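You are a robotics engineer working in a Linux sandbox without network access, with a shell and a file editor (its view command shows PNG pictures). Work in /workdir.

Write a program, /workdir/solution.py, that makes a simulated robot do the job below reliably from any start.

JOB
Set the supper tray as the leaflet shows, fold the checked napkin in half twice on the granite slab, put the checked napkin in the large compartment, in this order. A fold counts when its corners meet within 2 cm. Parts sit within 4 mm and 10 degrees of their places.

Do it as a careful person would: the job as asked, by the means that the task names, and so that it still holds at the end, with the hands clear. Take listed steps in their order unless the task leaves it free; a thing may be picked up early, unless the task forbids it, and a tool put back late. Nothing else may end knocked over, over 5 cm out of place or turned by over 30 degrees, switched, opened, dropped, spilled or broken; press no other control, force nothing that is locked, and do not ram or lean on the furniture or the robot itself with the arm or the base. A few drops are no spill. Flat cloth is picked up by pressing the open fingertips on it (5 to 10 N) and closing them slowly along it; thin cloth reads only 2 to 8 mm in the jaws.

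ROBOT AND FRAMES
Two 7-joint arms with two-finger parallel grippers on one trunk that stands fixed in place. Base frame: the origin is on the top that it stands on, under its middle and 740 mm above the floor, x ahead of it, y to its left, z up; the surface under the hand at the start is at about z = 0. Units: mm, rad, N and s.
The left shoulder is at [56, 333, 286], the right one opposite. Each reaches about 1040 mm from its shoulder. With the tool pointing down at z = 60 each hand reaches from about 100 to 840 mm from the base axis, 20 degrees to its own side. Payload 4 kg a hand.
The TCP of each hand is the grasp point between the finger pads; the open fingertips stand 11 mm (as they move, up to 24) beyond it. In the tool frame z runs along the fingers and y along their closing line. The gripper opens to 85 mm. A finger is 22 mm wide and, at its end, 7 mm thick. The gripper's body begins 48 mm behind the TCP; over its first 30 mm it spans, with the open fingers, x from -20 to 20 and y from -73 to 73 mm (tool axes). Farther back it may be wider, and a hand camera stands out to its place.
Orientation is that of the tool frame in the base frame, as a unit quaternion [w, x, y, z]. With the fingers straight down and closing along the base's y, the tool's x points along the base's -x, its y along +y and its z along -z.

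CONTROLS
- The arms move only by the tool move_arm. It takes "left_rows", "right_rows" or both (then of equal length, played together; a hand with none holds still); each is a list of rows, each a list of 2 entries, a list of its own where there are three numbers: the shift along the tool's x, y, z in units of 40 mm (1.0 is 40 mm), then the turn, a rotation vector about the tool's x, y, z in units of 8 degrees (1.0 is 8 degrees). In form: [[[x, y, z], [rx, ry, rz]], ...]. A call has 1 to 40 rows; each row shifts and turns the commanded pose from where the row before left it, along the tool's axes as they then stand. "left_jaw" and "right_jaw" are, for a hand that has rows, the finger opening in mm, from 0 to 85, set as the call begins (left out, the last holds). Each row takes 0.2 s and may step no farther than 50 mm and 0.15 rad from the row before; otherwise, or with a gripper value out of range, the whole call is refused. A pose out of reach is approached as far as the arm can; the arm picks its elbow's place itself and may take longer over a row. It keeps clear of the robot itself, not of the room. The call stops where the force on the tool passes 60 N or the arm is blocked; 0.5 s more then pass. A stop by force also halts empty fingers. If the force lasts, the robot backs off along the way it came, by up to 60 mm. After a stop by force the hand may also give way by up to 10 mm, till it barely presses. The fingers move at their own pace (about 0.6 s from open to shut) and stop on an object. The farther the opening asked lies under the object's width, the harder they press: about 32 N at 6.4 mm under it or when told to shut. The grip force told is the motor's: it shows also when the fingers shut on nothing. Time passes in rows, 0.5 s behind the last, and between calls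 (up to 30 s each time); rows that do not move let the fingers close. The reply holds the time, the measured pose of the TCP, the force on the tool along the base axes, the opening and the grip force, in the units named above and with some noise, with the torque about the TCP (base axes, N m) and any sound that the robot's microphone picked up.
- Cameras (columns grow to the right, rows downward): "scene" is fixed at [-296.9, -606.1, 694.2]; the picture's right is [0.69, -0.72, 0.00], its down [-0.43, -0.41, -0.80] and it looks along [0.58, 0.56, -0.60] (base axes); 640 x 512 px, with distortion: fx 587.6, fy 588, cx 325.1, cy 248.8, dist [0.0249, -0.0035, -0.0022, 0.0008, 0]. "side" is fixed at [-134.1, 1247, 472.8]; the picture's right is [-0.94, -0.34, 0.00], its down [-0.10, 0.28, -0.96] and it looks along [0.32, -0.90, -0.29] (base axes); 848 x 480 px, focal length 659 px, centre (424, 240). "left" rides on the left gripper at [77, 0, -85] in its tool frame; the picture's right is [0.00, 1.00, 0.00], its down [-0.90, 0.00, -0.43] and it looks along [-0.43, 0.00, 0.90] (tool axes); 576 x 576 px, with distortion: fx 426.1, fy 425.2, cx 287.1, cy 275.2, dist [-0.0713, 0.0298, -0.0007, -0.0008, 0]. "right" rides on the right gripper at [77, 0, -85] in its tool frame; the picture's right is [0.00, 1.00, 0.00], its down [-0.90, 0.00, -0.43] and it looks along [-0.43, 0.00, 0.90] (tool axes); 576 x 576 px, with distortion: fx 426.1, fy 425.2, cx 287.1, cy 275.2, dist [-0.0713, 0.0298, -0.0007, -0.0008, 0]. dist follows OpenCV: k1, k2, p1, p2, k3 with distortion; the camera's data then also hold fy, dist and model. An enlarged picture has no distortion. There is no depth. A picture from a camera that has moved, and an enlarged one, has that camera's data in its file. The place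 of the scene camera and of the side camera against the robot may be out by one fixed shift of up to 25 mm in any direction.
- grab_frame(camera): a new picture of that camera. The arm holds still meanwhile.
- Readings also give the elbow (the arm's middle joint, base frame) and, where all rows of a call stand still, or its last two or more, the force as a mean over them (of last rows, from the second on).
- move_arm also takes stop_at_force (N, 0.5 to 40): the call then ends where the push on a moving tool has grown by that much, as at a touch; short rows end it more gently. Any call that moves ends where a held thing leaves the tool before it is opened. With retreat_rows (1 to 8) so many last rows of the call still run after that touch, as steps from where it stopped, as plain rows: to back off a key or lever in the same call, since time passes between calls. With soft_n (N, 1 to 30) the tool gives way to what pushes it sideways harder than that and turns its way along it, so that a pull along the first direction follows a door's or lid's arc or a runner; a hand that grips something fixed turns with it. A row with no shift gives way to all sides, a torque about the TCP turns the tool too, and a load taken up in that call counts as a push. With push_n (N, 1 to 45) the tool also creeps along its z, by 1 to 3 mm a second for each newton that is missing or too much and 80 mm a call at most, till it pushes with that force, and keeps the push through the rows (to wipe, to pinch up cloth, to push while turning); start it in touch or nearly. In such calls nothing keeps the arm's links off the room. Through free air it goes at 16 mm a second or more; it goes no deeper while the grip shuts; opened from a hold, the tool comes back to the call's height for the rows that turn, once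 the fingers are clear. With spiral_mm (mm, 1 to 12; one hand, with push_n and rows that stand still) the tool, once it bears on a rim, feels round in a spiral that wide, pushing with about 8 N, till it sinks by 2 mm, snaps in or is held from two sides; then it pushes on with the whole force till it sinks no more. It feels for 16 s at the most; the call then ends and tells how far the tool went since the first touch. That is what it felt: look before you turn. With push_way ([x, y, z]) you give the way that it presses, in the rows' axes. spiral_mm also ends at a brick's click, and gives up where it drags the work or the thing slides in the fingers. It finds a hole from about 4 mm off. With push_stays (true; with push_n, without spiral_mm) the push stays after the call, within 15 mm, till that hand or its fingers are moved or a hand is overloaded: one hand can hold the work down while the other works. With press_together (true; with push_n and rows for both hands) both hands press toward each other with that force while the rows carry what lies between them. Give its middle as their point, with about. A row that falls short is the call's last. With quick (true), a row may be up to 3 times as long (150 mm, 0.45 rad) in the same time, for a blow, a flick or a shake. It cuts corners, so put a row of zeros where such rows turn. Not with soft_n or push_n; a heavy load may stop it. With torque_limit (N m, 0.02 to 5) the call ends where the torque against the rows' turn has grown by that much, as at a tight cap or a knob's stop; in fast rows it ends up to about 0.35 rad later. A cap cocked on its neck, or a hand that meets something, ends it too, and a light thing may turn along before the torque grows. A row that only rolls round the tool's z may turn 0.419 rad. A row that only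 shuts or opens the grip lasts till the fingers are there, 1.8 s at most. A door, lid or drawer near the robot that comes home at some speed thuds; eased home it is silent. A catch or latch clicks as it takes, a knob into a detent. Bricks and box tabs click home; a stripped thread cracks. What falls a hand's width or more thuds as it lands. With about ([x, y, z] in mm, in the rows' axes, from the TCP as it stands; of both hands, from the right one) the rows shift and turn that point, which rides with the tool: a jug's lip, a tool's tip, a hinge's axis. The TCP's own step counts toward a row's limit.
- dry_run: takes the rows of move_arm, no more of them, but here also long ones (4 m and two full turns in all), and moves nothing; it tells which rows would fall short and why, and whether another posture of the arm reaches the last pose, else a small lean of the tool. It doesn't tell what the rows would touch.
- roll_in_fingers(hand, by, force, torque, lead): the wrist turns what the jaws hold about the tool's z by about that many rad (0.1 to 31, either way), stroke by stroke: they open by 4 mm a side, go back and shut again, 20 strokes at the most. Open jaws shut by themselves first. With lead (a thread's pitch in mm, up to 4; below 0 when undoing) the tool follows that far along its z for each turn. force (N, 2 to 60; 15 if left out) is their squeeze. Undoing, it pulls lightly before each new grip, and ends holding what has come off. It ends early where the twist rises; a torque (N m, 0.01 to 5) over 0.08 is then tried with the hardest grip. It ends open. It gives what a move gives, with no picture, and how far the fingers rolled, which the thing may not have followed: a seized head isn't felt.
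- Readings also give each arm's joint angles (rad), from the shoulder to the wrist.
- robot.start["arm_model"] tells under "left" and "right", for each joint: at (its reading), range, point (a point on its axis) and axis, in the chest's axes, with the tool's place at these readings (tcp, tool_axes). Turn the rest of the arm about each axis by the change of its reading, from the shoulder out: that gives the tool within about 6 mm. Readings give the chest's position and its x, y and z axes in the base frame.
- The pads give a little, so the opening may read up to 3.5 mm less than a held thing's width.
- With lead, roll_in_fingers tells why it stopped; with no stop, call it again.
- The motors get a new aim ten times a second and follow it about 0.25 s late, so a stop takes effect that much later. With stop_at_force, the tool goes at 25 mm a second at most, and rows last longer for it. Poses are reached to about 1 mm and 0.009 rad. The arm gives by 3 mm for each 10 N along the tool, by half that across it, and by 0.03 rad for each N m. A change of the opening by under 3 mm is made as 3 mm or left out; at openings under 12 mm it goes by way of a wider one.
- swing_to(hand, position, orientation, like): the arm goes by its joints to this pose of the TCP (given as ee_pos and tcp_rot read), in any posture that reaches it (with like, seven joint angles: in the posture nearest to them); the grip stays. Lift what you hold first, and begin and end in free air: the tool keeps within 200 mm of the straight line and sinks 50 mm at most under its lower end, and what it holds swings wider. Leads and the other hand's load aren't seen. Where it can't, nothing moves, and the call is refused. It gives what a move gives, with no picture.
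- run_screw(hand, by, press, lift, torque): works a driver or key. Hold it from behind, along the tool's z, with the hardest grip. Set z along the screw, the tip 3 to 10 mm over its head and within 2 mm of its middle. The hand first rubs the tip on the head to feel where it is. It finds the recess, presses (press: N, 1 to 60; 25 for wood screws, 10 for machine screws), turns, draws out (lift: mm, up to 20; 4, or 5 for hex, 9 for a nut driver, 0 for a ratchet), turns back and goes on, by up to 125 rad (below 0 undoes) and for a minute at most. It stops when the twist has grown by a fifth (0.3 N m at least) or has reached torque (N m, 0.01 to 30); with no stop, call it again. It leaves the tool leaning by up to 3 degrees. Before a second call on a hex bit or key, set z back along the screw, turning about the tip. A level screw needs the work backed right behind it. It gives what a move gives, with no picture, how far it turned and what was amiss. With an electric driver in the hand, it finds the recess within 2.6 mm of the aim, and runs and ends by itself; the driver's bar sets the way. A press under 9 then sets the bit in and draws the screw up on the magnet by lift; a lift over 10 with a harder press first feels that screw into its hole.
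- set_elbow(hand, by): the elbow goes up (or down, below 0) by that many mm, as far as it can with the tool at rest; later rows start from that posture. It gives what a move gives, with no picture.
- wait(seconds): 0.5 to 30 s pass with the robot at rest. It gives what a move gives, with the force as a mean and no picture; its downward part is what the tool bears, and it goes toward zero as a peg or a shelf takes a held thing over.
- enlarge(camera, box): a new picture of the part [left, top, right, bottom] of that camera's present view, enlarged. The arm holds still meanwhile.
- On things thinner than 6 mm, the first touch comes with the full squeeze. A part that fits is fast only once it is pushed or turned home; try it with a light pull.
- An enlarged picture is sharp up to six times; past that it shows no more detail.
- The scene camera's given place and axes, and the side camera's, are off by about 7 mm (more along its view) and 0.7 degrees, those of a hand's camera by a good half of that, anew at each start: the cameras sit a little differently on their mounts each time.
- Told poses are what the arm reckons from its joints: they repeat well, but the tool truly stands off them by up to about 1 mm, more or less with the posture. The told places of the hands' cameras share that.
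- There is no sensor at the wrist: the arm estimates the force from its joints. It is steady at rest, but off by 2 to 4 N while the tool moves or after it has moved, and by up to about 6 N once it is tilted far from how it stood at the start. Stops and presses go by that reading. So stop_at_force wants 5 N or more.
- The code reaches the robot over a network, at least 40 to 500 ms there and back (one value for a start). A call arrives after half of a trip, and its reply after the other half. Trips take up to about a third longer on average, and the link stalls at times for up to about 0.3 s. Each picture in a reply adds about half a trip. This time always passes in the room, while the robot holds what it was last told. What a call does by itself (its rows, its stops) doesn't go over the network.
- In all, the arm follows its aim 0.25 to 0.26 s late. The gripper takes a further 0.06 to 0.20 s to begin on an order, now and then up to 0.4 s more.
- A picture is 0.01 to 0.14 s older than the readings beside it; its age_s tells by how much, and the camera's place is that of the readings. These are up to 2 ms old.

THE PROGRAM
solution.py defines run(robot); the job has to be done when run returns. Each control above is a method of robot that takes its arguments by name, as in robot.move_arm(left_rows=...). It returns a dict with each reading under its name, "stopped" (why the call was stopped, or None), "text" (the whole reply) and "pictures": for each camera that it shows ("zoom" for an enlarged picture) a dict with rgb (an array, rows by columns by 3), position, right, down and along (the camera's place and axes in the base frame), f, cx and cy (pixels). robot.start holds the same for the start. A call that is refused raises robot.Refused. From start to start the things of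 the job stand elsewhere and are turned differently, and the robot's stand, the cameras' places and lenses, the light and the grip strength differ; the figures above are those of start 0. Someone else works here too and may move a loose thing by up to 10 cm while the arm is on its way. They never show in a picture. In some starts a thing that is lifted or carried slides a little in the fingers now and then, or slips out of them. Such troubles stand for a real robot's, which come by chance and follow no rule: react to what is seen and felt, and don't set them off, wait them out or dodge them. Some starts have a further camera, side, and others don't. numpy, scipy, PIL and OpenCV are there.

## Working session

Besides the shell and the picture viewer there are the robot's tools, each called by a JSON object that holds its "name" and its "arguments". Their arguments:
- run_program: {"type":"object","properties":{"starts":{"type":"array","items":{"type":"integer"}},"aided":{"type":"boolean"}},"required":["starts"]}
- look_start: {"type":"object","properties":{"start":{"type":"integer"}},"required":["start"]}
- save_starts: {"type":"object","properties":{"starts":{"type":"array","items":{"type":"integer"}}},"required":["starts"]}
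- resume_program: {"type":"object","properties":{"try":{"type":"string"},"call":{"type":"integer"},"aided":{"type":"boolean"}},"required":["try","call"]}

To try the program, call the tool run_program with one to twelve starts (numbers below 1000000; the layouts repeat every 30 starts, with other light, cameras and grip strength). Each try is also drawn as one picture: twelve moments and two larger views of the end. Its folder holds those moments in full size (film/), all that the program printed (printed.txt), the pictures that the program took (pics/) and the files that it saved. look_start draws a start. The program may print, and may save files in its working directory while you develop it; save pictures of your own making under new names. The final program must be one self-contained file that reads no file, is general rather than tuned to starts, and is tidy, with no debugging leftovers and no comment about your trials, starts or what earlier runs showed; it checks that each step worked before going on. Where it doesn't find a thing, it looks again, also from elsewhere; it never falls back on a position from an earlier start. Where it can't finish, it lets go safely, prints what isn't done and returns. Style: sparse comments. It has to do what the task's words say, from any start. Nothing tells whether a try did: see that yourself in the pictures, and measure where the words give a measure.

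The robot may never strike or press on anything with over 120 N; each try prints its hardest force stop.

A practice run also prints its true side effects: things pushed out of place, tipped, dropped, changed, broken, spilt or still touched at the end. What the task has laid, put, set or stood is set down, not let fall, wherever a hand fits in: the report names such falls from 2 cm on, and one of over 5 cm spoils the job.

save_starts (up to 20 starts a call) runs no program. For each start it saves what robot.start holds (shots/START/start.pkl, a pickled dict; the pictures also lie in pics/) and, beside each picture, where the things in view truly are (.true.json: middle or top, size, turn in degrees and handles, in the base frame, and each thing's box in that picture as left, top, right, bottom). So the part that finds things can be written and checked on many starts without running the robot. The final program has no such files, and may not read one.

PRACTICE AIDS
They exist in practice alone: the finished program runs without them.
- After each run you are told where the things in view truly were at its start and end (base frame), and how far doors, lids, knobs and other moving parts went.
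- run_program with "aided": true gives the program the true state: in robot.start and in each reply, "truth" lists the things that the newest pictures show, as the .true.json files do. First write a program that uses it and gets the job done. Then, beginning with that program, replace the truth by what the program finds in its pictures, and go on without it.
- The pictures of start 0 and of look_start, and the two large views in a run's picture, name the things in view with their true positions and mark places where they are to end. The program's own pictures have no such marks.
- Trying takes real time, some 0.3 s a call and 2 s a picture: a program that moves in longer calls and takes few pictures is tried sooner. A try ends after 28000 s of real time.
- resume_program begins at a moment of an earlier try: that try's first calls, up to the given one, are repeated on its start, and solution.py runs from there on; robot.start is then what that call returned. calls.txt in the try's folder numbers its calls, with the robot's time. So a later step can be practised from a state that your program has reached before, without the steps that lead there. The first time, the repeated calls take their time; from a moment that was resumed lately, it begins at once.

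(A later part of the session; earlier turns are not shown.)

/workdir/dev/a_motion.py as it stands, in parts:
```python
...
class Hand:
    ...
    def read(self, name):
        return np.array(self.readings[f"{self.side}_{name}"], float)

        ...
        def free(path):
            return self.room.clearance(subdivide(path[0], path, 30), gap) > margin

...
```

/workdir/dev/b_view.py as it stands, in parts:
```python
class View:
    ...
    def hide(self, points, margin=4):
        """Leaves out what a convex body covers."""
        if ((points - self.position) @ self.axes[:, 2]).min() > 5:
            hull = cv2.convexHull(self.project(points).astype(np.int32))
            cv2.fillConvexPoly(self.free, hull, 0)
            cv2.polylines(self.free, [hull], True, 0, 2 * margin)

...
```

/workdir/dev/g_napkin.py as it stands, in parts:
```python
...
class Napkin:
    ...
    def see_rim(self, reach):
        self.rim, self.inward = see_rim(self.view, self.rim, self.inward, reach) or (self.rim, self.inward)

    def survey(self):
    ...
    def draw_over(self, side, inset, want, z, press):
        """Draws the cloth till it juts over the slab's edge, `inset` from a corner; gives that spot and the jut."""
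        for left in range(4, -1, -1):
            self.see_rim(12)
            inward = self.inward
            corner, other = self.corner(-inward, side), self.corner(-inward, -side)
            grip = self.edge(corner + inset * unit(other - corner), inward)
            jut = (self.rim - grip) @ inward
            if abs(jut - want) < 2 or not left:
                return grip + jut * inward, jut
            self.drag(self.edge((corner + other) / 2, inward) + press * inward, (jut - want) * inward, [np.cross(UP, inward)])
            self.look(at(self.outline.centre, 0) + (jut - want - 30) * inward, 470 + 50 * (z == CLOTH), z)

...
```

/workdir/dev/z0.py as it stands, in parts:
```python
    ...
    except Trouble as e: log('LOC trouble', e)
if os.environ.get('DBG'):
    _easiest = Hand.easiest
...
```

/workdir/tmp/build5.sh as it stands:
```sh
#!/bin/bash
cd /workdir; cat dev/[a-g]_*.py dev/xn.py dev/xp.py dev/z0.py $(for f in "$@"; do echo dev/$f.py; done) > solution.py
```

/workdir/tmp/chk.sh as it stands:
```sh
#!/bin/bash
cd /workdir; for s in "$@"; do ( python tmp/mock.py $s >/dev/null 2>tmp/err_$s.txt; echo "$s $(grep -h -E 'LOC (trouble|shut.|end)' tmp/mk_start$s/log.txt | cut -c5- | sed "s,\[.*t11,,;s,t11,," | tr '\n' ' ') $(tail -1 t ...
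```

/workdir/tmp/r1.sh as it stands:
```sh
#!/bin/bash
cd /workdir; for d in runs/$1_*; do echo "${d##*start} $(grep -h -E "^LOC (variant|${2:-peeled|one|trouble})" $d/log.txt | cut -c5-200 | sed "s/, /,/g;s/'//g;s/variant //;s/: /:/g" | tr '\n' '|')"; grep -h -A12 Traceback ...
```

{"name": "run_program", "arguments": {"starts": [11520,11521,11523,11543,11552,11556,11554,11557,11589,11585,11593,11591], "aided": true}}

```text
start 11520: the program ran to its end; ended at 92 s after 46 calls; force stops 0; side effects: none; picture: runs/047_start11520/film.png
truly, at the start (base frame, mm): soup cup middle [277.0, 378.0, 34.0], turned -109.0 degrees; soup cup cover middle [344.0, 318.0, 17.0], turned -93.0 degrees; salt pot middle [447.0, 454.0, 27.0], turned 125.0 degrees; pepper pot middle [530.0, 531.0, 27.0], turned -140.0 degrees; relish dish middle [460.0, 334.0, 16.0], turned -91.0 degrees; beech soup spoon middle [193.0, 418.0, 7.0], turned -59.0 degrees; checked napkin middle [371.0, -241.0, 8.0], its own corners [[209.0, -69.0, 9.0], [202.0, -392.0, 9.0], [525.0, -406.0, 9.0], [532.0, -82.0, 9.0]], 100% lying open; granite slab top [371.0, -240.0, 8.0], turned -91.0 degrees; large compartment top [301.0, 161.0, 6.0], turned -91.0 degrees; leaflet middle [646.0, 176.0, 133.0], turned -91.0 degrees; supper tray middle [357.0, 130.0, 9.0], turned -91.0 degrees; empanada middle [422.0, 624.0, 23.0], turned -88.0 degrees; empanada middle [340.0, 626.0, 23.0], turned -97.0 degrees; walnut board middle [340.0, 626.0, 6.0], turned -91.0 degrees
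truly, at the end (base frame, mm): soup cup middle [277.0, 378.0, 34.0], turned -109.0 degrees; soup cup cover middle [344.0, 318.0, 17.0], turned -93.0 degrees; salt pot middle [447.0, 454.0, 27.0], turned 125.0 degrees; pepper pot middle [530.0, 531.0, 27.0], turned -140.0 degrees; relish dish middle [460.0, 334.0, 16.0], turned -91.0 degrees; beech soup spoon middle [193.0, 418.0, 7.0], turned -59.0 degrees; checked napkin middle [367.0, -315.0, 8.0], its own corners [[207.0, -142.0, 9.0], [196.0, -465.0, 1.0], [519.0, -480.0, 1.0], [527.0, -158.0, 9.0]], 100% lying open; granite slab top [371.0, -240.0, 8.0], turned -91.0 degrees; large compartment top [301.0, 161.0, 6.0], turned -91.0 degrees
truly, parts that move: white pizza box left front ear turns from 90 (shut) to 0 (open) degrees: -0 at the start, -0 to -0 on the way, -0 at the end

start 11521: the program ran to its end; ended at 103 s after 49 calls; force stops 0; side effects: none; picture: runs/047_start11521/film.png
truly, at the start (base frame, mm): soup cup middle [119.0, -215.0, 34.0], turned -61.0 degrees; soup cup cover middle [304.0, -238.0, 17.0], turned -103.0 degrees; salt pot middle [503.0, -54.0, 27.0], turned 155.0 degrees; pepper pot middle [505.0, -152.0, 27.0], turned -71.0 degrees; relish dish middle [434.0, -202.0, 16.0], turned -82.0 degrees; beech soup spoon middle [233.0, -122.0, 7.0], turned -121.0 degrees; checked napkin middle [371.0, -806.0, 8.0], its own corners [[209.0, -634.0, 9.0], [202.0, -958.0, 9.0], [525.0, -972.0, 9.0], [532.0, -648.0, 9.0]], 100% lying open; granite slab top [371.0, -806.0, 8.0], turned -91.0 degrees; large compartment top [301.0, -404.0, 6.0], turned -91.0 degrees; supper tray middle [357.0, -435.0, 9.0], turned -91.0 degrees; leaflet middle [646.0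, -390.0, 133.0], turned -91.0 degrees; empanada middle [422.0, 59.0, 23.0], turned -88.0 degrees; empanada middle [340.0, 60.0, 23.0], turned -97.0 degrees; walnut board middle [340.0, 60.0, 6.0], turned -91.0 degrees; white pizza box right front ear middle [468.0, 249.0, 2.0], turned to -0.0 degrees (shut 90.0, open 0.0); empanada middle [258.0, 61.0, 23.0], turned -86.0 degrees
truly, at the end (base frame, mm): soup cup middle [119.0, -215.0, 34.0], turned -61.0 degrees; soup cup cover middle [304.0, -238.0, 17.0], turned -103.0 degrees; salt pot middle [503.0, -54.0, 27.0], turned 155.0 degrees; pepper pot middle [505.0, -152.0, 27.0], turned -71.0 degrees; relish dish middle [434.0, -202.0, 16.0], turned -82.0 degrees; beech soup spoon middle [233.0, -122.0, 7.0], turned -121.0 degrees; checked napkin middle [301.0, -804.0, 8.0], its own corners [[140.0, -633.0, 1.0], [133.0, -956.0, 1.0], [455.0, -969.0, 9.0], [461.0, -647.0, 9.0]], 100% lying open; granite slab top [371.0, -806.0, 8.0], turned -91.0 degrees; large compartment top [301.0, -404.0, 6.0], turned -91.0 degrees
truly, parts that move: white pizza box right front ear turns from 90 (shut) to 0 (open) degrees: -0 at the start, -0 to -0 on the way, -0 at the end; white pizza box lid flap turns from 90 (shut) to 0 (open) degrees: 0 at the start, 0 to 0 on the way, 0 at the end; white pizza box lid turns from 90 (shut) to 0 (open) degrees: 0 at the start, 0 to 0 on the way, 0 at the end; white pizza box right lid wing turns from 90 (shut) to 0 (open) degrees: 0 at the start, 0 to 0 on the way, 0 at the end; white pizza box back wall turns from 90 (shut) to 0 (open) degrees: -0 at the start, -0 to -0 on the way, -0 at the end

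start 11523: the program ran to its end; ended at 115 s after 51 calls; force stops 0; side effects: none; picture: runs/047_start11523/film.png
truly, at the start (base frame, mm): soup cup middle [98.0, -72.0, 34.0], turned -141.0 degrees; soup cup cover middle [260.0, -11.0, 17.0], turned -125.0 degrees; salt pot middle [429.0, 120.0, 27.0], turned 133.0 degrees; pepper pot middle [475.0, 150.0, 27.0], turned -144.0 degrees; relish dish middle [401.0, -43.0, 16.0], turned -117.0 degrees; beech soup spoon middle [228.0, 78.0, 7.0], turned -80.0 degrees; checked napkin middle [371.0, -594.0, 8.0], its own corners [[209.0, -422.0, 9.0], [202.0, -746.0, 9.0], [525.0, -759.0, 9.0], [532.0, -436.0, 9.0]], 100% lying open; granite slab top [371.0, -593.0, 8.0], turned -91.0 degrees; large compartment top [301.0, -192.0, 6.0], turned -91.0 degrees; leaflet middle [646.0, -178.0, 133.0], turned -91.0 degrees; supper tray middle [357.0, -223.0, 9.0], turned -91.0 degrees
truly, at the end (base frame, mm): soup cup middle [98.0, -72.0, 34.0], turned -141.0 degrees; soup cup cover middle [260.0, -11.0, 17.0], turned -125.0 degrees; salt pot middle [429.0, 120.0, 27.0], turned 133.0 degrees; pepper pot middle [475.0, 150.0, 27.0], turned -144.0 degrees; relish dish middle [401.0, -43.0, 16.0], turned -117.0 degrees; beech soup spoon middle [228.0, 78.0, 7.0], turned -80.0 degrees; checked napkin middle [304.0, -589.0, 8.0], its own corners [[143.0, -417.0, 1.0], [135.0, -740.0, 1.0], [457.0, -754.0, 9.0], [465.0, -432.0, 9.0]], 100% lying open; granite slab top [371.0, -593.0, 8.0], turned -91.0 degrees; large compartment top [301.0, -192.0, 6.0], turned -91.0 degrees; white pizza box left back ear middle [241.0, 707.0, 2.0], turned to 0.0 degrees (shut 90.0, open 0.0)
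truly, parts that move: white pizza box back wall turns from 90 (shut) to 0 (open) degrees: -0 at the start, -0 to -0 on the way, -0 at the end; white pizza box left back ear turns from 90 (shut) to 0 (open) degrees: 0 at the start, 0 to 0 on the way, 0 at the end; white pizza box lid turns from 90 (shut) to 0 (open) degrees: 0 at the start, 0 to 0 on the way, 0 at the end; white pizza box left lid wing turns from 90 (shut) to 0 (open) degrees: 0 at the start, 0 to 0 on the way, 0 at the end; white pizza box left side turns from 90 (shut) to 0 (open) degrees: 0 at the start, 0 to 0 on the way, 0 at the end

start 11543: the program ran to its end; ended at 79 s after 40 calls; force stops 0; side effects: none; picture: runs/047_start11543/film.png
truly, at the start (base frame, mm): soup cup middle [100.0, 68.0, 34.0], turned -82.0 degrees; soup cup cover middle [263.0, 34.0, 17.0], turned -61.0 degrees; salt pot middle [514.0, 137.0, 27.0], turned 87.0 degrees; pepper pot middle [450.0, 173.0, 27.0], turned 61.0 degrees; relish dish middle [419.0, 83.0, 16.0], turned -73.0 degrees; beech soup spoon middle [273.0, 144.0, 7.0], turned -67.0 degrees; checked napkin middle [371.0, -524.0, 8.0], its own corners [[209.0, -352.0, 9.0], [202.0, -675.0, 9.0], [525.0, -689.0, 9.0], [532.0, -365.0, 9.0]], 100% lying open; granite slab top [371.0, -523.0, 8.0], turned -91.0 degrees; large compartment top [301.0, -122.0, 6.0], turned -91.0 degrees; supper tray middle [357.0, -152.0, 9.0], turned -91.0 degrees; leaflet middle [646.0, -107.0, 133.0], turned -91.0 degrees
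truly, at the end (base frame, mm): soup cup middle [100.0, 68.0, 34.0], turned -82.0 degrees; soup cup cover middle [263.0, 34.0, 17.0], turned -61.0 degrees; salt pot middle [514.0, 137.0, 27.0], turned 87.0 degrees; pepper pot middle [450.0, 173.0, 27.0], turned 61.0 degrees; relish dish middle [419.0, 83.0, 16.0], turned -73.0 degrees; beech soup spoon middle [273.0, 144.0, 7.0], turned -67.0 degrees; checked napkin middle [371.0, -597.0, 8.0], its own corners [[208.0, -426.0, 9.0], [202.0, -748.0, 1.0], [525.0, -759.0, 1.0], [529.0, -437.0, 9.0]], 100% lying open; granite slab top [371.0, -523.0, 8.0], turned -91.0 degrees; large compartment top [301.0, -122.0, 6.0], turned -91.0 degrees
truly, parts that move: white pizza box left back ear turns from 90 (shut) to 0 (open) degrees: 0 at the start, 0 to 0 on the way, 0 at the end; white pizza box left side turns from 90 (shut) to 0 (open) degrees: 0 at the start, 0 to 0 on the way, 0 at the end

start 11552: the program ran to its end; ended at 117 s after 58 calls; force stops 0; side effects: none; picture: runs/047_start11552/film.png
truly, at the start (base frame, mm): soup cup middle [270.0, 428.0, 34.0], turned -118.0 degrees; soup cup cover middle [388.0, 401.0, 17.0], turned -88.0 degrees; salt pot middle [488.0, 572.0, 27.0], turned 119.0 degrees; pepper pot middle [584.0, 579.0, 27.0], turned -162.0 degrees; relish dish middle [500.0, 486.0, 16.0], turned -52.0 degrees; beech soup spoon middle [170.0, 454.0, 7.0], turned -52.0 degrees; checked napkin middle [371.0, -170.0, 8.0], its own corners [[209.0, 2.0, 9.0], [202.0, -322.0, 9.0], [525.0, -335.0, 9.0], [532.0, -12.0, 9.0]], 100% lying open; granite slab top [371.0, -169.0, 8.0], turned -91.0 degrees; large compartment top [301.0, 232.0, 6.0], turned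 -91.0 degrees; supper tray middle [357.0, 201.0, 9.0], turned -91.0 degrees; empanada middle [422.0, 695.0, 23.0], turned -88.0 degrees; empanada middle [340.0, 696.0, 23.0], turned -97.0 degrees; walnut board middle [340.0, 696.0, 6.0], turned -91.0 degrees; leaflet middle [646.0, 247.0, 133.0], turned -91.0 degrees; empanada middle [258.0, 698.0, 23.0], turned -86.0 degrees; white pizza box inner wall middle [352.0, 834.0, 2.0], turned to 0.0 degrees (shut 90.0, open 0.0)
truly, at the end (base frame, mm): soup cup middle [270.0, 428.0, 34.0], turned -118.0 degrees; soup cup cover middle [388.0, 401.0, 17.0], turned -88.0 degrees; salt pot middle [488.0, 572.0, 27.0], turned 119.0 degrees; pepper pot middle [584.0, 579.0, 27.0], turned -162.0 degrees; relish dish middle [500.0, 486.0, 16.0], turned -52.0 degrees; beech soup spoon middle [170.0, 454.0, 7.0], turned -52.0 degrees; checked napkin middle [366.0, -243.0, 8.0], its own corners [[201.0, -75.0, 9.0], [201.0, -396.0, 1.0], [523.0, -403.0, 1.0], [522.0, -81.0, 9.0]], 100% lying open; granite slab top [371.0, -169.0, 8.0], turned -91.0 degrees; large compartment top [301.0, 232.0, 6.0], turned -91.0 degrees; empanada middle [258.0, 698.0, 23.0], turned -86.0 degrees
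truly, parts that move: white pizza box inner wall turns from 90 (shut) to 0 (open) degrees: 0 at the start, 0 to 0 on the way, 0 at the end

start 11556: the program ran to its end; ended at 119 s after 51 calls; force stops 0; side effects: none; picture: runs/047_start11556/film.png
truly, at the start (base frame, mm): soup cup middle [106.0, -219.0, 34.0], turned -32.0 degrees; soup cup cover middle [248.0, -190.0, 17.0], turned -114.0 degrees; salt pot middle [501.0, -48.0, 27.0], turned 130.0 degrees; pepper pot middle [455.0, -117.0, 27.0], turned -36.0 degrees; relish dish middle [396.0, -270.0, 16.0], turned -95.0 degrees; beech soup spoon middle [216.0, -116.0, 7.0], turned -87.0 degrees; checked napkin middle [371.0, -806.0, 8.0], its own corners [[209.0, -634.0, 9.0], [202.0, -958.0, 9.0], [525.0, -972.0, 9.0], [532.0, -648.0, 9.0]], 100% lying open; granite slab top [371.0, -806.0, 8.0], turned -91.0 degrees; large compartment top [301.0, -404.0, 6.0], turned -91.0 degrees; empanada middle [422.0, 59.0, 23.0], turned -88.0 degrees; supper tray middle [357.0, -435.0, 9.0], turned -91.0 degrees; empanada middle [340.0, 60.0, 23.0], turned -97.0 degrees; walnut board middle [340.0, 60.0, 6.0], turned -91.0 degrees; leaflet middle [646.0, -390.0, 133.0], turned -91.0 degrees; empanada middle [258.0, 61.0, 23.0], turned -86.0 degrees; white pizza box right front ear middle [468.0, 249.0, 2.0], turned to -0.0 degrees (shut 90.0, open 0.0)
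truly, at the end (base frame, mm): soup cup middle [106.0, -219.0, 34.0], turned -32.0 degrees; soup cup cover middle [248.0, -190.0, 17.0], turned -114.0 degrees; salt pot middle [501.0, -48.0, 27.0], turned 130.0 degrees; pepper pot middle [455.0, -117.0, 27.0], turned -36.0 degrees; relish dish middle [396.0, -270.0, 16.0], turned -95.0 degrees; beech soup spoon middle [216.0, -116.0, 7.0], turned -87.0 degrees; checked napkin middle [316.0, -802.0, 8.0], its own corners [[155.0, -631.0, 1.0], [148.0, -954.0, 1.0], [469.0, -967.0, 9.0], [476.0, -645.0, 9.0]], 100% lying open; granite slab top [371.0, -806.0, 8.0], turned -91.0 degrees; large compartment top [301.0, -404.0, 6.0], turned -91.0 degrees
truly, parts that move: white pizza box right front ear turns from 90 (shut) to 0 (open) degrees: -0 at the start, -0 to -0 on the way, -0 at the end; white pizza box lid flap turns from 90 (shut) to 0 (open) degrees: 0 at the start, 0 to 0 on the way, 0 at the end; white pizza box left lid wing turns from 90 (shut) to 0 (open) degrees: 0 at the start, 0 to 0 on the way, 0 at the end; white pizza box lid turns from 90 (shut) to 0 (open) degrees: 0 at the start, 0 to 0 on the way, 0 at the end

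start 11554: the program ran to its end; ended at 131 s after 55 calls; force stops 0; side effects: none; picture: runs/047_start11554/film.png
truly, at the start (base frame, mm): soup cup middle [143.0, 6.0, 34.0], turned -72.0 degrees; soup cup cover middle [373.0, -22.0, 17.0], turned -105.0 degrees; salt pot middle [442.0, 121.0, 27.0], turned -176.0 degrees; pepper pot middle [480.0, 65.0, 27.0], turned 71.0 degrees; relish dish middle [505.0, 169.0, 16.0], turned 58.0 degrees; beech soup spoon middle [283.0, 100.0, 7.0], turned -77.0 degrees; checked napkin middle [371.0, -594.0, 8.0], its own corners [[209.0, -422.0, 9.0], [202.0, -746.0, 9.0], [525.0, -759.0, 9.0], [532.0, -436.0, 9.0]], 100% lying open; granite slab top [371.0, -593.0, 8.0], turned -91.0 degrees; large compartment top [301.0, -192.0, 6.0], turned -91.0 degrees; leaflet middle [646.0, -178.0, 133.0], turned -91.0 degrees; supper tray middle [357.0, -223.0, 9.0], turned -91.0 degrees; empanada middle [422.0, 271.0, 23.0], turned -88.0 degrees
truly, at the end (base frame, mm): soup cup middle [143.0, 6.0, 34.0], turned -72.0 degrees; soup cup cover middle [373.0, -22.0, 17.0], turned -105.0 degrees; salt pot middle [442.0, 121.0, 27.0], turned -176.0 degrees; pepper pot middle [480.0, 65.0, 27.0], turned 71.0 degrees; relish dish middle [505.0, 169.0, 16.0], turned 58.0 degrees; beech soup spoon middle [283.0, 100.0, 7.0], turned -77.0 degrees; checked napkin middle [309.0, -592.0, 8.0], its own corners [[150.0, -418.0, 1.0], [139.0, -741.0, 1.0], [461.0, -758.0, 9.0], [472.0, -437.0, 9.0]], 100% lying open; granite slab top [371.0, -593.0, 8.0], turned -91.0 degrees; large compartment top [301.0, -192.0, 6.0], turned -91.0 degrees
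truly, parts that move: white pizza box back wall turns from 90 (shut) to 0 (open) degrees: -0 at the start, -0 to -0 on the way, -0 at the end; white pizza box left back ear turns from 90 (shut) to 0 (open) degrees: 0 at the start, 0 to 0 on the way, 0 at the end; white pizza box lid turns from 90 (shut) to 0 (open) degrees: 0 at the start, 0 to 0 on the way, 0 at the end; white pizza box right back ear turns from 90 (shut) to 0 (open) degrees: 0 at the start, 0 to 0 on the way, 0 at the end; white pizza box left side turns from 90 (shut) to 0 (open) degrees: 0 at the start, 0 to 0 on the way, 0 at the end; white pizza box right lid wing turns from 90 (shut) to 0 (open) degrees: 0 at the start, 0 to 0 on the way, 0 at the end

start 11557: the program ran to its end; ended at 114 s after 50 calls; force stops 0; side effects: none; picture: runs/047_start11557/film.png
truly, at the start (base frame, mm): soup cup middle [195.0, 393.0, 34.0], turned -91.0 degrees; soup cup cover middle [359.0, 448.0, 17.0], turned -61.0 degrees; salt pot middle [471.0, 526.0, 27.0], turned -104.0 degrees; pepper pot middle [545.0, 609.0, 27.0], turned -119.0 degrees; relish dish middle [511.0, 457.0, 16.0], turned -95.0 degrees; beech soup spoon middle [264.0, 553.0, 7.0], turned -97.0 degrees; checked napkin middle [407.0, -135.0, 8.0], its own corners [[244.0, 37.0, 9.0], [237.0, -286.0, 9.0], [560.0, -300.0, 9.0], [567.0, 24.0, 9.0]], 100% lying open; granite slab top [406.0, -134.0, 8.0], turned -91.0 degrees; large compartment top [336.0, 267.0, 6.0], turned -91.0 degrees; empanada middle [457.0, 730.0, 23.0], turned -88.0 degrees; empanada middle [375.0, 732.0, 23.0], turned -97.0 degrees; walnut board middle [375.0, 732.0, 6.0], turned -91.0 degrees; empanada middle [293.0, 733.0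, 23.0], turned -86.0 degrees; supper tray middle [392.0, 236.0, 9.0], turned -91.0 degrees; white pizza box inner wall middle [387.0, 870.0, 2.0], turned to 0.0 degrees (shut 90.0, open 0.0); leaflet middle [682.0, 282.0, 133.0], turned -91.0 degrees
truly, at the end (base frame, mm): soup cup middle [195.0, 393.0, 34.0], turned -91.0 degrees; soup cup cover middle [359.0, 448.0, 17.0], turned -61.0 degrees; salt pot middle [471.0, 526.0, 27.0], turned -104.0 degrees; pepper pot middle [545.0, 609.0, 27.0], turned -119.0 degrees; relish dish middle [511.0, 457.0, 16.0], turned -95.0 degrees; beech soup spoon middle [264.0, 553.0, 7.0], turned -97.0 degrees; checked napkin middle [405.0, -211.0, 8.0], its own corners [[244.0, -39.0, 9.0], [235.0, -360.0, 1.0], [557.0, -376.0, 1.0], [565.0, -53.0, 9.0]], 100% lying open; granite slab top [406.0, -134.0, 8.0], turned -91.0 degrees; large compartment top [336.0, 267.0, 6.0], turned -91.0 degrees
truly, parts that move: white pizza box inner wall turns from 90 (shut) to 0 (open) degrees: 0 at the start, 0 to 0 on the way, 0 at the end

start 11589: the program ran to its end; ended at 119 s after 57 calls; force stops 0; side effects: none; picture: runs/047_start11589/film.png
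truly, at the start (base frame, mm): soup cup middle [107.0, -208.0, 34.0], turned 19.0 degrees; soup cup cover middle [346.0, -248.0, 17.0], turned -91.0 degrees; salt pot middle [568.0, -109.0, 27.0], turned 78.0 degrees; pepper pot middle [482.0, -127.0, 27.0], turned -70.0 degrees; relish dish middle [422.0, -176.0, 16.0], turned -74.0 degrees; beech soup spoon middle [200.0, -110.0, 7.0], turned 21.0 degrees; checked napkin middle [371.0, -806.0, 8.0], its own corners [[209.0, -634.0, 9.0], [202.0, -958.0, 9.0], [525.0, -972.0, 9.0], [532.0, -648.0, 9.0]], 100% lying open; granite slab top [371.0, -806.0, 8.0], turned -91.0 degrees; large compartment top [301.0, -404.0, 6.0], turned -91.0 degrees; empanada middle [422.0, 59.0, 23.0], turned -88.0 degrees; supper tray middle [357.0, -435.0, 9.0], turned -91.0 degrees; leaflet middle [650.0, -391.0, 133.0], turned -91.0 degrees; empanada middle [340.0, 60.0, 23.0], turned -97.0 degrees; walnut board middle [340.0, 60.0, 6.0], turned -91.0 degrees; empanada middle [258.0, 61.0, 23.0], turned -86.0 degrees; white pizza box right front ear middle [468.0, 249.0, 2.0], turned to -0.0 degrees (shut 90.0, open 0.0)
truly, at the end (base frame, mm): soup cup middle [107.0, -208.0, 34.0], turned 19.0 degrees; soup cup cover middle [346.0, -248.0, 17.0], turned -91.0 degrees; salt pot middle [568.0, -109.0, 27.0], turned 78.0 degrees; pepper pot middle [482.0, -127.0, 27.0], turned -70.0 degrees; relish dish middle [422.0, -176.0, 16.0], turned -74.0 degrees; beech soup spoon middle [200.0, -110.0, 7.0], turned 21.0 degrees; checked napkin middle [300.0, -803.0, 8.0], its own corners [[140.0, -631.0, 1.0], [131.0, -954.0, 1.0], [453.0, -969.0, 9.0], [461.0, -646.0, 9.0]], 100% lying open; granite slab top [371.0, -806.0, 8.0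], turned -91.0 degrees; large compartment top [301.0, -404.0, 6.0], turned -91.0 degrees
truly, parts that move: white pizza box right front ear turns from 90 (shut) to 0 (open) degrees: -0 at the start, -0 to -0 on the way, -0 at the end; white pizza box lid flap turns from 90 (shut) to 0 (open) degrees: 0 at the start, 0 to 0 on the way, 0 at the end; white pizza box left lid wing turns from 90 (shut) to 0 (open) degrees: 0 at the start, 0 to 0 on the way, 0 at the end; white pizza box lid turns from 90 (shut) to 0 (open) degrees: 0 at the start, 0 to 0 on the way, 0 at the end; white pizza box left back ear turns from 90 (shut) to 0 (open) degrees: 0 at the start, 0 to 0 on the way, 0 at the end

start 11585: the program ran to its end; ended at 112 s after 51 calls; force stops 0; side effects: none; picture: runs/047_start11585/film.png
truly, at the start (base frame, mm): soup cup middle [110.0, -59.0, 34.0], turned 23.0 degrees; soup cup cover middle [252.0, 16.0, 17.0], turned -70.0 degrees; salt pot middle [445.0, 111.0, 27.0], turned 111.0 degrees; pepper pot middle [484.0, 57.0, 27.0], turned -123.0 degrees; relish dish middle [511.0, 169.0, 16.0], turned 139.0 degrees; beech soup spoon middle [249.0, 84.0, 7.0], turned -122.0 degrees; checked napkin middle [371.0, -594.0, 8.0], its own corners [[209.0, -422.0, 9.0], [202.0, -746.0, 9.0], [525.0, -759.0, 9.0], [532.0, -436.0, 9.0]], 100% lying open; granite slab top [371.0, -593.0, 8.0], turned -91.0 degrees; large compartment top [301.0, -192.0, 6.0], turned -91.0 degrees; supper tray middle [357.0, -223.0, 9.0], turned -91.0 degrees; leaflet middle [646.0, -178.0, 133.0], turned -91.0 degrees; empanada middle [422.0, 271.0, 23.0], turned -88.0 degrees; walnut board middle [340.0, 272.0, 6.0], turned -91.0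 degrees; empanada middle [258.0, 273.0, 23.0], turned -86.0 degrees
truly, at the end (base frame, mm): soup cup middle [110.0, -59.0, 34.0], turned 23.0 degrees; soup cup cover middle [252.0, 16.0, 17.0], turned -70.0 degrees; salt pot middle [445.0, 111.0, 27.0], turned 111.0 degrees; pepper pot middle [484.0, 57.0, 27.0], turned -123.0 degrees; relish dish middle [511.0, 169.0, 16.0], turned 139.0 degrees; beech soup spoon middle [249.0, 84.0, 7.0], turned -122.0 degrees; checked napkin middle [297.0, -590.0, 8.0], its own corners [[134.0, -421.0, 1.0], [131.0, -742.0, 1.0], [452.0, -753.0, 9.0], [456.0, -431.0, 9.0]], 100% lying open; granite slab top [371.0, -593.0, 8.0], turned -91.0 degrees; large compartment top [301.0, -192.0, 6.0], turned -91.0 degrees
truly, parts that move: white pizza box left back ear turns from 90 (shut) to 0 (open) degrees: 0 at the start, 0 to 0 on the way, 0 at the end

start 11593: the program ran to its end; ended at 71 s after 39 calls; force stops 0; side effects: none; picture: runs/047_start11593/film.png
truly, at the start (base frame, mm): soup cup middle [270.0, 349.0, 34.0], turned -82.0 degrees; soup cup cover middle [416.0, 380.0, 17.0], turned -92.0 degrees; salt pot middle [472.0, 497.0, 27.0], turned 49.0 degrees; pepper pot middle [510.0, 434.0, 27.0], turned -59.0 degrees; relish dish middle [536.0, 542.0, 16.0], turned -54.0 degrees; beech soup spoon middle [328.0, 483.0, 7.0], turned -88.0 degrees; checked napkin middle [407.0, -205.0, 8.0], its own corners [[244.0, -33.0, 9.0], [237.0, -357.0, 9.0], [560.0, -370.0, 9.0], [567.0, -47.0, 9.0]], 100% lying open; granite slab top [406.0, -205.0, 8.0], turned -91.0 degrees; large compartment top [336.0, 197.0, 6.0], turned -91.0 degrees; leaflet middle [682.0, 233.0, 133.0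], turned -91.0 degrees; empanada middle [457.0, 660.0, 23.0], turned -88.0 degrees; supper tray middle [392.0, 166.0, 9.0], turned -91.0 degrees; empanada middle [375.0, 661.0, 23.0], turned -97.0 degrees; walnut board middle [375.0, 661.0, 6.0], turned -91.0 degrees; empanada middle [293.0, 662.0, 23.0], turned -86.0 degrees
truly, at the end (base frame, mm): soup cup middle [270.0, 349.0, 34.0], turned -82.0 degrees; soup cup cover middle [416.0, 380.0, 17.0], turned -92.0 degrees; salt pot middle [472.0, 497.0, 27.0], turned 49.0 degrees; pepper pot middle [510.0, 434.0, 27.0], turned -59.0 degrees; relish dish middle [536.0, 542.0, 16.0], turned -54.0 degrees; beech soup spoon middle [328.0, 483.0, 7.0], turned -88.0 degrees; checked napkin middle [403.0, -274.0, 8.0], its own corners [[239.0, -104.0, 9.0], [236.0, -427.0, 1.0], [559.0, -435.0, 1.0], [560.0, -113.0, 9.0]], 100% lying open; granite slab top [406.0, -205.0, 8.0], turned -91.0 degrees; large compartment top [336.0, 197.0, 6.0], turned -91.0 degrees

start 11591: the program ran to its end; ended at 95 s after 45 calls; force stops 0; side effects: none; picture: runs/047_start11591/film.png
truly, at the start (base frame, mm): soup cup middle [253.0, 339.0, 34.0], turned -119.0 degrees; soup cup cover middle [339.0, 319.0, 17.0], turned -109.0 degrees; salt pot middle [505.0, 434.0, 27.0], turned -8.0 degrees; pepper pot middle [489.0, 507.0, 27.0], turned -145.0 degrees; relish dish middle [418.0, 375.0, 16.0], turned -66.0 degrees; beech soup spoon middle [153.0, 444.0, 7.0], turned -118.0 degrees; checked napkin middle [371.0, -241.0, 8.0], its own corners [[209.0, -69.0, 9.0], [202.0, -392.0, 9.0], [525.0, -406.0, 9.0], [532.0, -82.0, 9.0]], 100% lying open; granite slab top [371.0, -240.0, 8.0],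 turned -91.0 degrees; large compartment top [301.0, 161.0, 6.0], turned -91.0 degrees; empanada middle [340.0, 626.0, 23.0], turned -97.0 degrees; white pizza box inner wall middle [352.0, 764.0, 2.0], turned to 0.0 degrees (shut 90.0, open 0.0); white pizza box wall top middle [352.0, 791.0, 2.0], turned to -0.0 degrees (shut 90.0, open 0.0); empanada middle [258.0, 627.0, 23.0], turned -86.0 degrees; walnut board middle [340.0, 626.0, 6.0], turned -91.0 degrees; white pizza box front wall middle [353.0, 818.0, 2.0], turned to -0.0 degrees (shut 90.0, open 0.0); empanada middle [422.0, 624.0, 23.0], turned -88.0 degrees
truly, at the end (base frame, mm): soup cup middle [253.0, 339.0, 34.0], turned -119.0 degrees; soup cup cover middle [339.0, 319.0, 17.0], turned -109.0 degrees; salt pot middle [505.0, 434.0, 27.0], turned -8.0 degrees; pepper pot middle [489.0, 507.0, 27.0], turned -145.0 degrees; relish dish middle [418.0, 375.0, 16.0], turned -66.0 degrees; beech soup spoon middle [153.0, 444.0, 7.0], turned -118.0 degrees; checked napkin middle [369.0, -306.0, 8.0], its own corners [[205.0, -136.0, 9.0], [202.0, -459.0, 1.0], [524.0, -468.0, 1.0], [526.0, -146.0, 9.0]], 100% lying open; granite slab top [371.0, -240.0, 8.0], turned -91.0 degrees; large compartment top [301.0, 161.0, 6.0], turned -91.0 degrees
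truly, parts that move: white pizza box inner wall turns from 90 (shut) to 0 (open) degrees: 0 at the start, 0 to 0 on the way, 0 at the end; white pizza box wall top turns from 90 (shut) to 0 (open) degrees: -0 at the start, -0 to -0 on the way, -0 at the end; white pizza box front wall turns from 90 (shut) to 0 (open) degrees: -0 at the start, -0 to -0 on the way, -0 at the end
```

```bash
cd /workdir; bash tmp/r1.sh 047 'before.|shut.|held1|one|two|turned|up|end|trouble|stopped' | sed 's/,eased:np.float64([0-9.]*)//g' | cut -c1-900; python tmp/tagm.py 047 6 300 'one'
```

```text
11520 0 {}|trouble the napkins edge is out of reach|
11521 1 {}|before1 t11 {rim:-29.9,jut:[35,49]}|shut1 t11 {gap:0.0,eased:0.29}|held1 [-322,6] [-321,7] t11 {gap:0.0}|one [-322,6] [-321,7] t11 {size:[319,312]}|
11523 3 {}|before1 t11 {rim:-28.0,jut:[38,41]}|shut1 t11 {gap:0.0,eased:0.4}|held1 [-322,12] [-322,13] t11 {gap:0.0}|one [-322,12] [-322,13] t11 {size:[321,314]}|
11543 23 {}|trouble the napkins edge is out of reach|
11552 2 {a:45,phi:32}|before1 t11 {rim:-14.2,jut:[27,49]}|shut1 t10 {gap:0.0,eased:0.18}|held1 [-321,8] [-322,9] t10 {gap:0.0}|one [-321,8] [-322,9] t10 {size:[315,317]}|
11554 4 {a:45,phi:32}|before1 t11 {rim:-22.4,jut:[28,40]}|shut1 t11 {gap:0.0,eased:0.4}|held1 [-322,10] [-323,12] t11 {gap:0.0}|one [-322,10] [-323,12] t11 {size:[320,315]}|
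11556 6 {a:45,phi:32}|before1 t11 {rim:-16.0,jut:[25,29]}|shut1 t11 {gap:0.0,eased:0.74}|held1 [-321,8] [-321,9] t11 {gap:0.0}|one [-321,8] [-321,9] t11 {size:[320,314]}|
11557 7 {a:45,phi:32}|before1 t10 {rim:-13.5,jut:[23,58]}|shut1 t11 {gap:0.0,eased:0.1}|held1 [-320,-5] [-322,-4] t11 {gap:0.0}|one [-320,-5] [-322,-4] t11 {size:[315,316]}|
11585 5 {a:75}|before1 t11 {rim:-23.8,jut:[41,50]}|shut1 t11 {gap:0.0,eased:0.0}|held1 [-321,4] [-322,3] t11 {gap:0.0}|one [-321,4] [-322,3] t11 {size:[320,312]}|
11589 9 {a:75}|before1 t11 {rim:-30.9,jut:[38,48]}|shut1 t11 {gap:0.0,eased:0.27}|held1 [-322,9] [-321,9] t11 {gap:0.0}|one [-322,9] [-321,9] t11 {size:[318,311]}|
11591 11 {a:75}|stopped stopped in row 2 (right hand):the held thing left the tool; the commanded pose is now the measured one|trouble the napkins edge is out of reach|
11593 13 {a:75}|trouble the napkins edge is out of reach|
```

```bash
cd /workdir; grep -n -A12 "def hide" dev/b_view.py; python - <<'E'
s=open('dev/g_napkin.py').read()
s=s.replace("""        self.rim, self.inward = see_rim(self.view, self.rim, self.inward, reach) or (self.rim, self.inward)
""","""        view = copy(self.view)
        view.free = view.free.copy()
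        view.hide(self.outline.points)
        self.rim, self.inward = see_rim(view, self.rim, self.inward, reach) or (self.rim, self.inward)
""")
s=s.replace("            self.see_rim(12)\n","            self.see_rim(6)\n")
open('dev/g_napkin.py','w').write(s)
E
bash tmp/build5.sh z5 v1; for d in runs/047_start11520 runs/047_start11543 runs/047_start11593; do grep -a "'push_n'" $d/log.txt | cut -c1-130 | head -4; done
```

```text
21:    def hide(self, points, margin=4):
22-        """Leaves out what a convex body covers."""
23-        if ((points - self.position) @ self.axes[:, 2]).min() > 5:
24-            hull = cv2.convexHull(self.project(points).astype(np.int32))
25-            cv2.fillConvexPoly(self.free, hull, 0)
26-            cv2.polylines(self.free, [hull], True, 0, 2 * margin)
27-
28-    def seat(self, mount):
29-        """Corrects the told place by a shift and a turn (degrees) in the camera's axes."""
30-        self.position = self.told[0] + self.told[1] @ mount[:3]
31-        self.axes = self.told[1] @ Rotation.from_rotvec(np.radians(mount[3:])).as_matrix()
32-
33-    def project(self, points):
34.9 move_arm right {'right_rows': 3, 'push_n': 3.0} -> [363.0, -371.9, 21.9] F [-1.1, 0.6, 1.6] T [-0.05, -0.18, 0.19] gap 80.4 0
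37.6 move_arm right {'right_rows': 10, 'push_n': 3.0} -> [362.1, -420.1, 21.6] F [1.3, 2.1, 3.9] T [-0.03, 0.41, 0.22] gap 81.3 1.
51.6 move_arm right {'right_rows': 3, 'push_n': 3.4} -> [364.3, -417.3, 22.0] F [-0.2, 0.2, 2.0] T [0.12, 0.24, 0.14] gap 80.8 0.6
53.1 move_arm right {'right_rows': 4, 'push_n': 3.4} -> [362.5, -426.9, 21.7] F [-0.3, 1.2, 2.4] T [0.11, 0.0, 0.06] gap 80.8 1.2 
39.0 move_arm right {'right_rows': 3, 'push_n': 4.6} -> [364.6, -654.6, 22.1] F [-1.2, 1.4, 4.4] T [0.02, -0.24, 0.04] gap 80.4 0.
41.3 move_arm right {'right_rows': 9, 'push_n': 4.6} -> [363.5, -703.0, 21.9] F [-0.9, 3.8, 5.7] T [-0.22, -0.06, 0.01] gap 80.4 1
51.0 move_arm right {'right_rows': 3, 'push_n': 5.1} -> [362.2, -700.4, 22.3] F [-0.4, 0.2, 3.1] T [0.16, -0.06, -0.13] gap 80.4 0
52.4 move_arm right {'right_rows': 4, 'push_n': 5.1} -> [362.4, -708.8, 22.2] F [-1.5, 3.4, 5.3] T [-0.08, -0.14, -0.06] gap 80.8 
28.5 move_arm right {'right_rows': 3, 'push_n': 4.9} -> [399.2, -336.1, 22.2] F [1.0, -2.0, 1.1] T [0.31, 0.11, -0.14] gap 80.4 0.
30.9 move_arm right {'right_rows': 9, 'push_n': 4.9} -> [398.9, -383.8, 21.6] F [0.1, -0.4, 4.7] T [0.15, 0.29, 0.06] gap 80.7 2.1
40.7 move_arm right {'right_rows': 3, 'push_n': 3.0} -> [396.9, -382.5, 22.0] F [1.2, -0.3, 0.9] T [-0.1, 0.0, 0.05] gap 80.4 0.2 
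42.0 move_arm right {'right_rows': 4, 'push_n': 3.0} -> [396.5, -390.1, 21.6] F [0.7, 0.7, 1.9] T [0.05, 0.1, 0.01] gap 80.4 1.5 q
```

```bash
cd /workdir; sed -i "s/^if os.environ.get('DBG'):/if 1:/" dev/z0.py; bash tmp/build5.sh z5 v1; MOCK=1 bash tmp/chk.sh 0 60 23 73
```

```text
0 shut1  {'gap': 4.0, 'eased': 0.06} shut2  {'gap': 4.0, 'eased': 0.0} shut3  {'gap': 4.0, 'eased': np.float64(0.0)} end  {'off': [69, -403], 'size': [161, 161]}  
60 trouble the napkin's edge is out of reach  
23 shut1  {'gap': 4.0, 'eased': 0.13} shut2  {'gap': 4.0, 'eased': 0.0} shut3  {'gap': 4.0, 'eased': np.float64(0.0)} end  {'off': [69, -403], 'size': [161, 161]}  
73 trouble the napkin's edge is out of reach  
```

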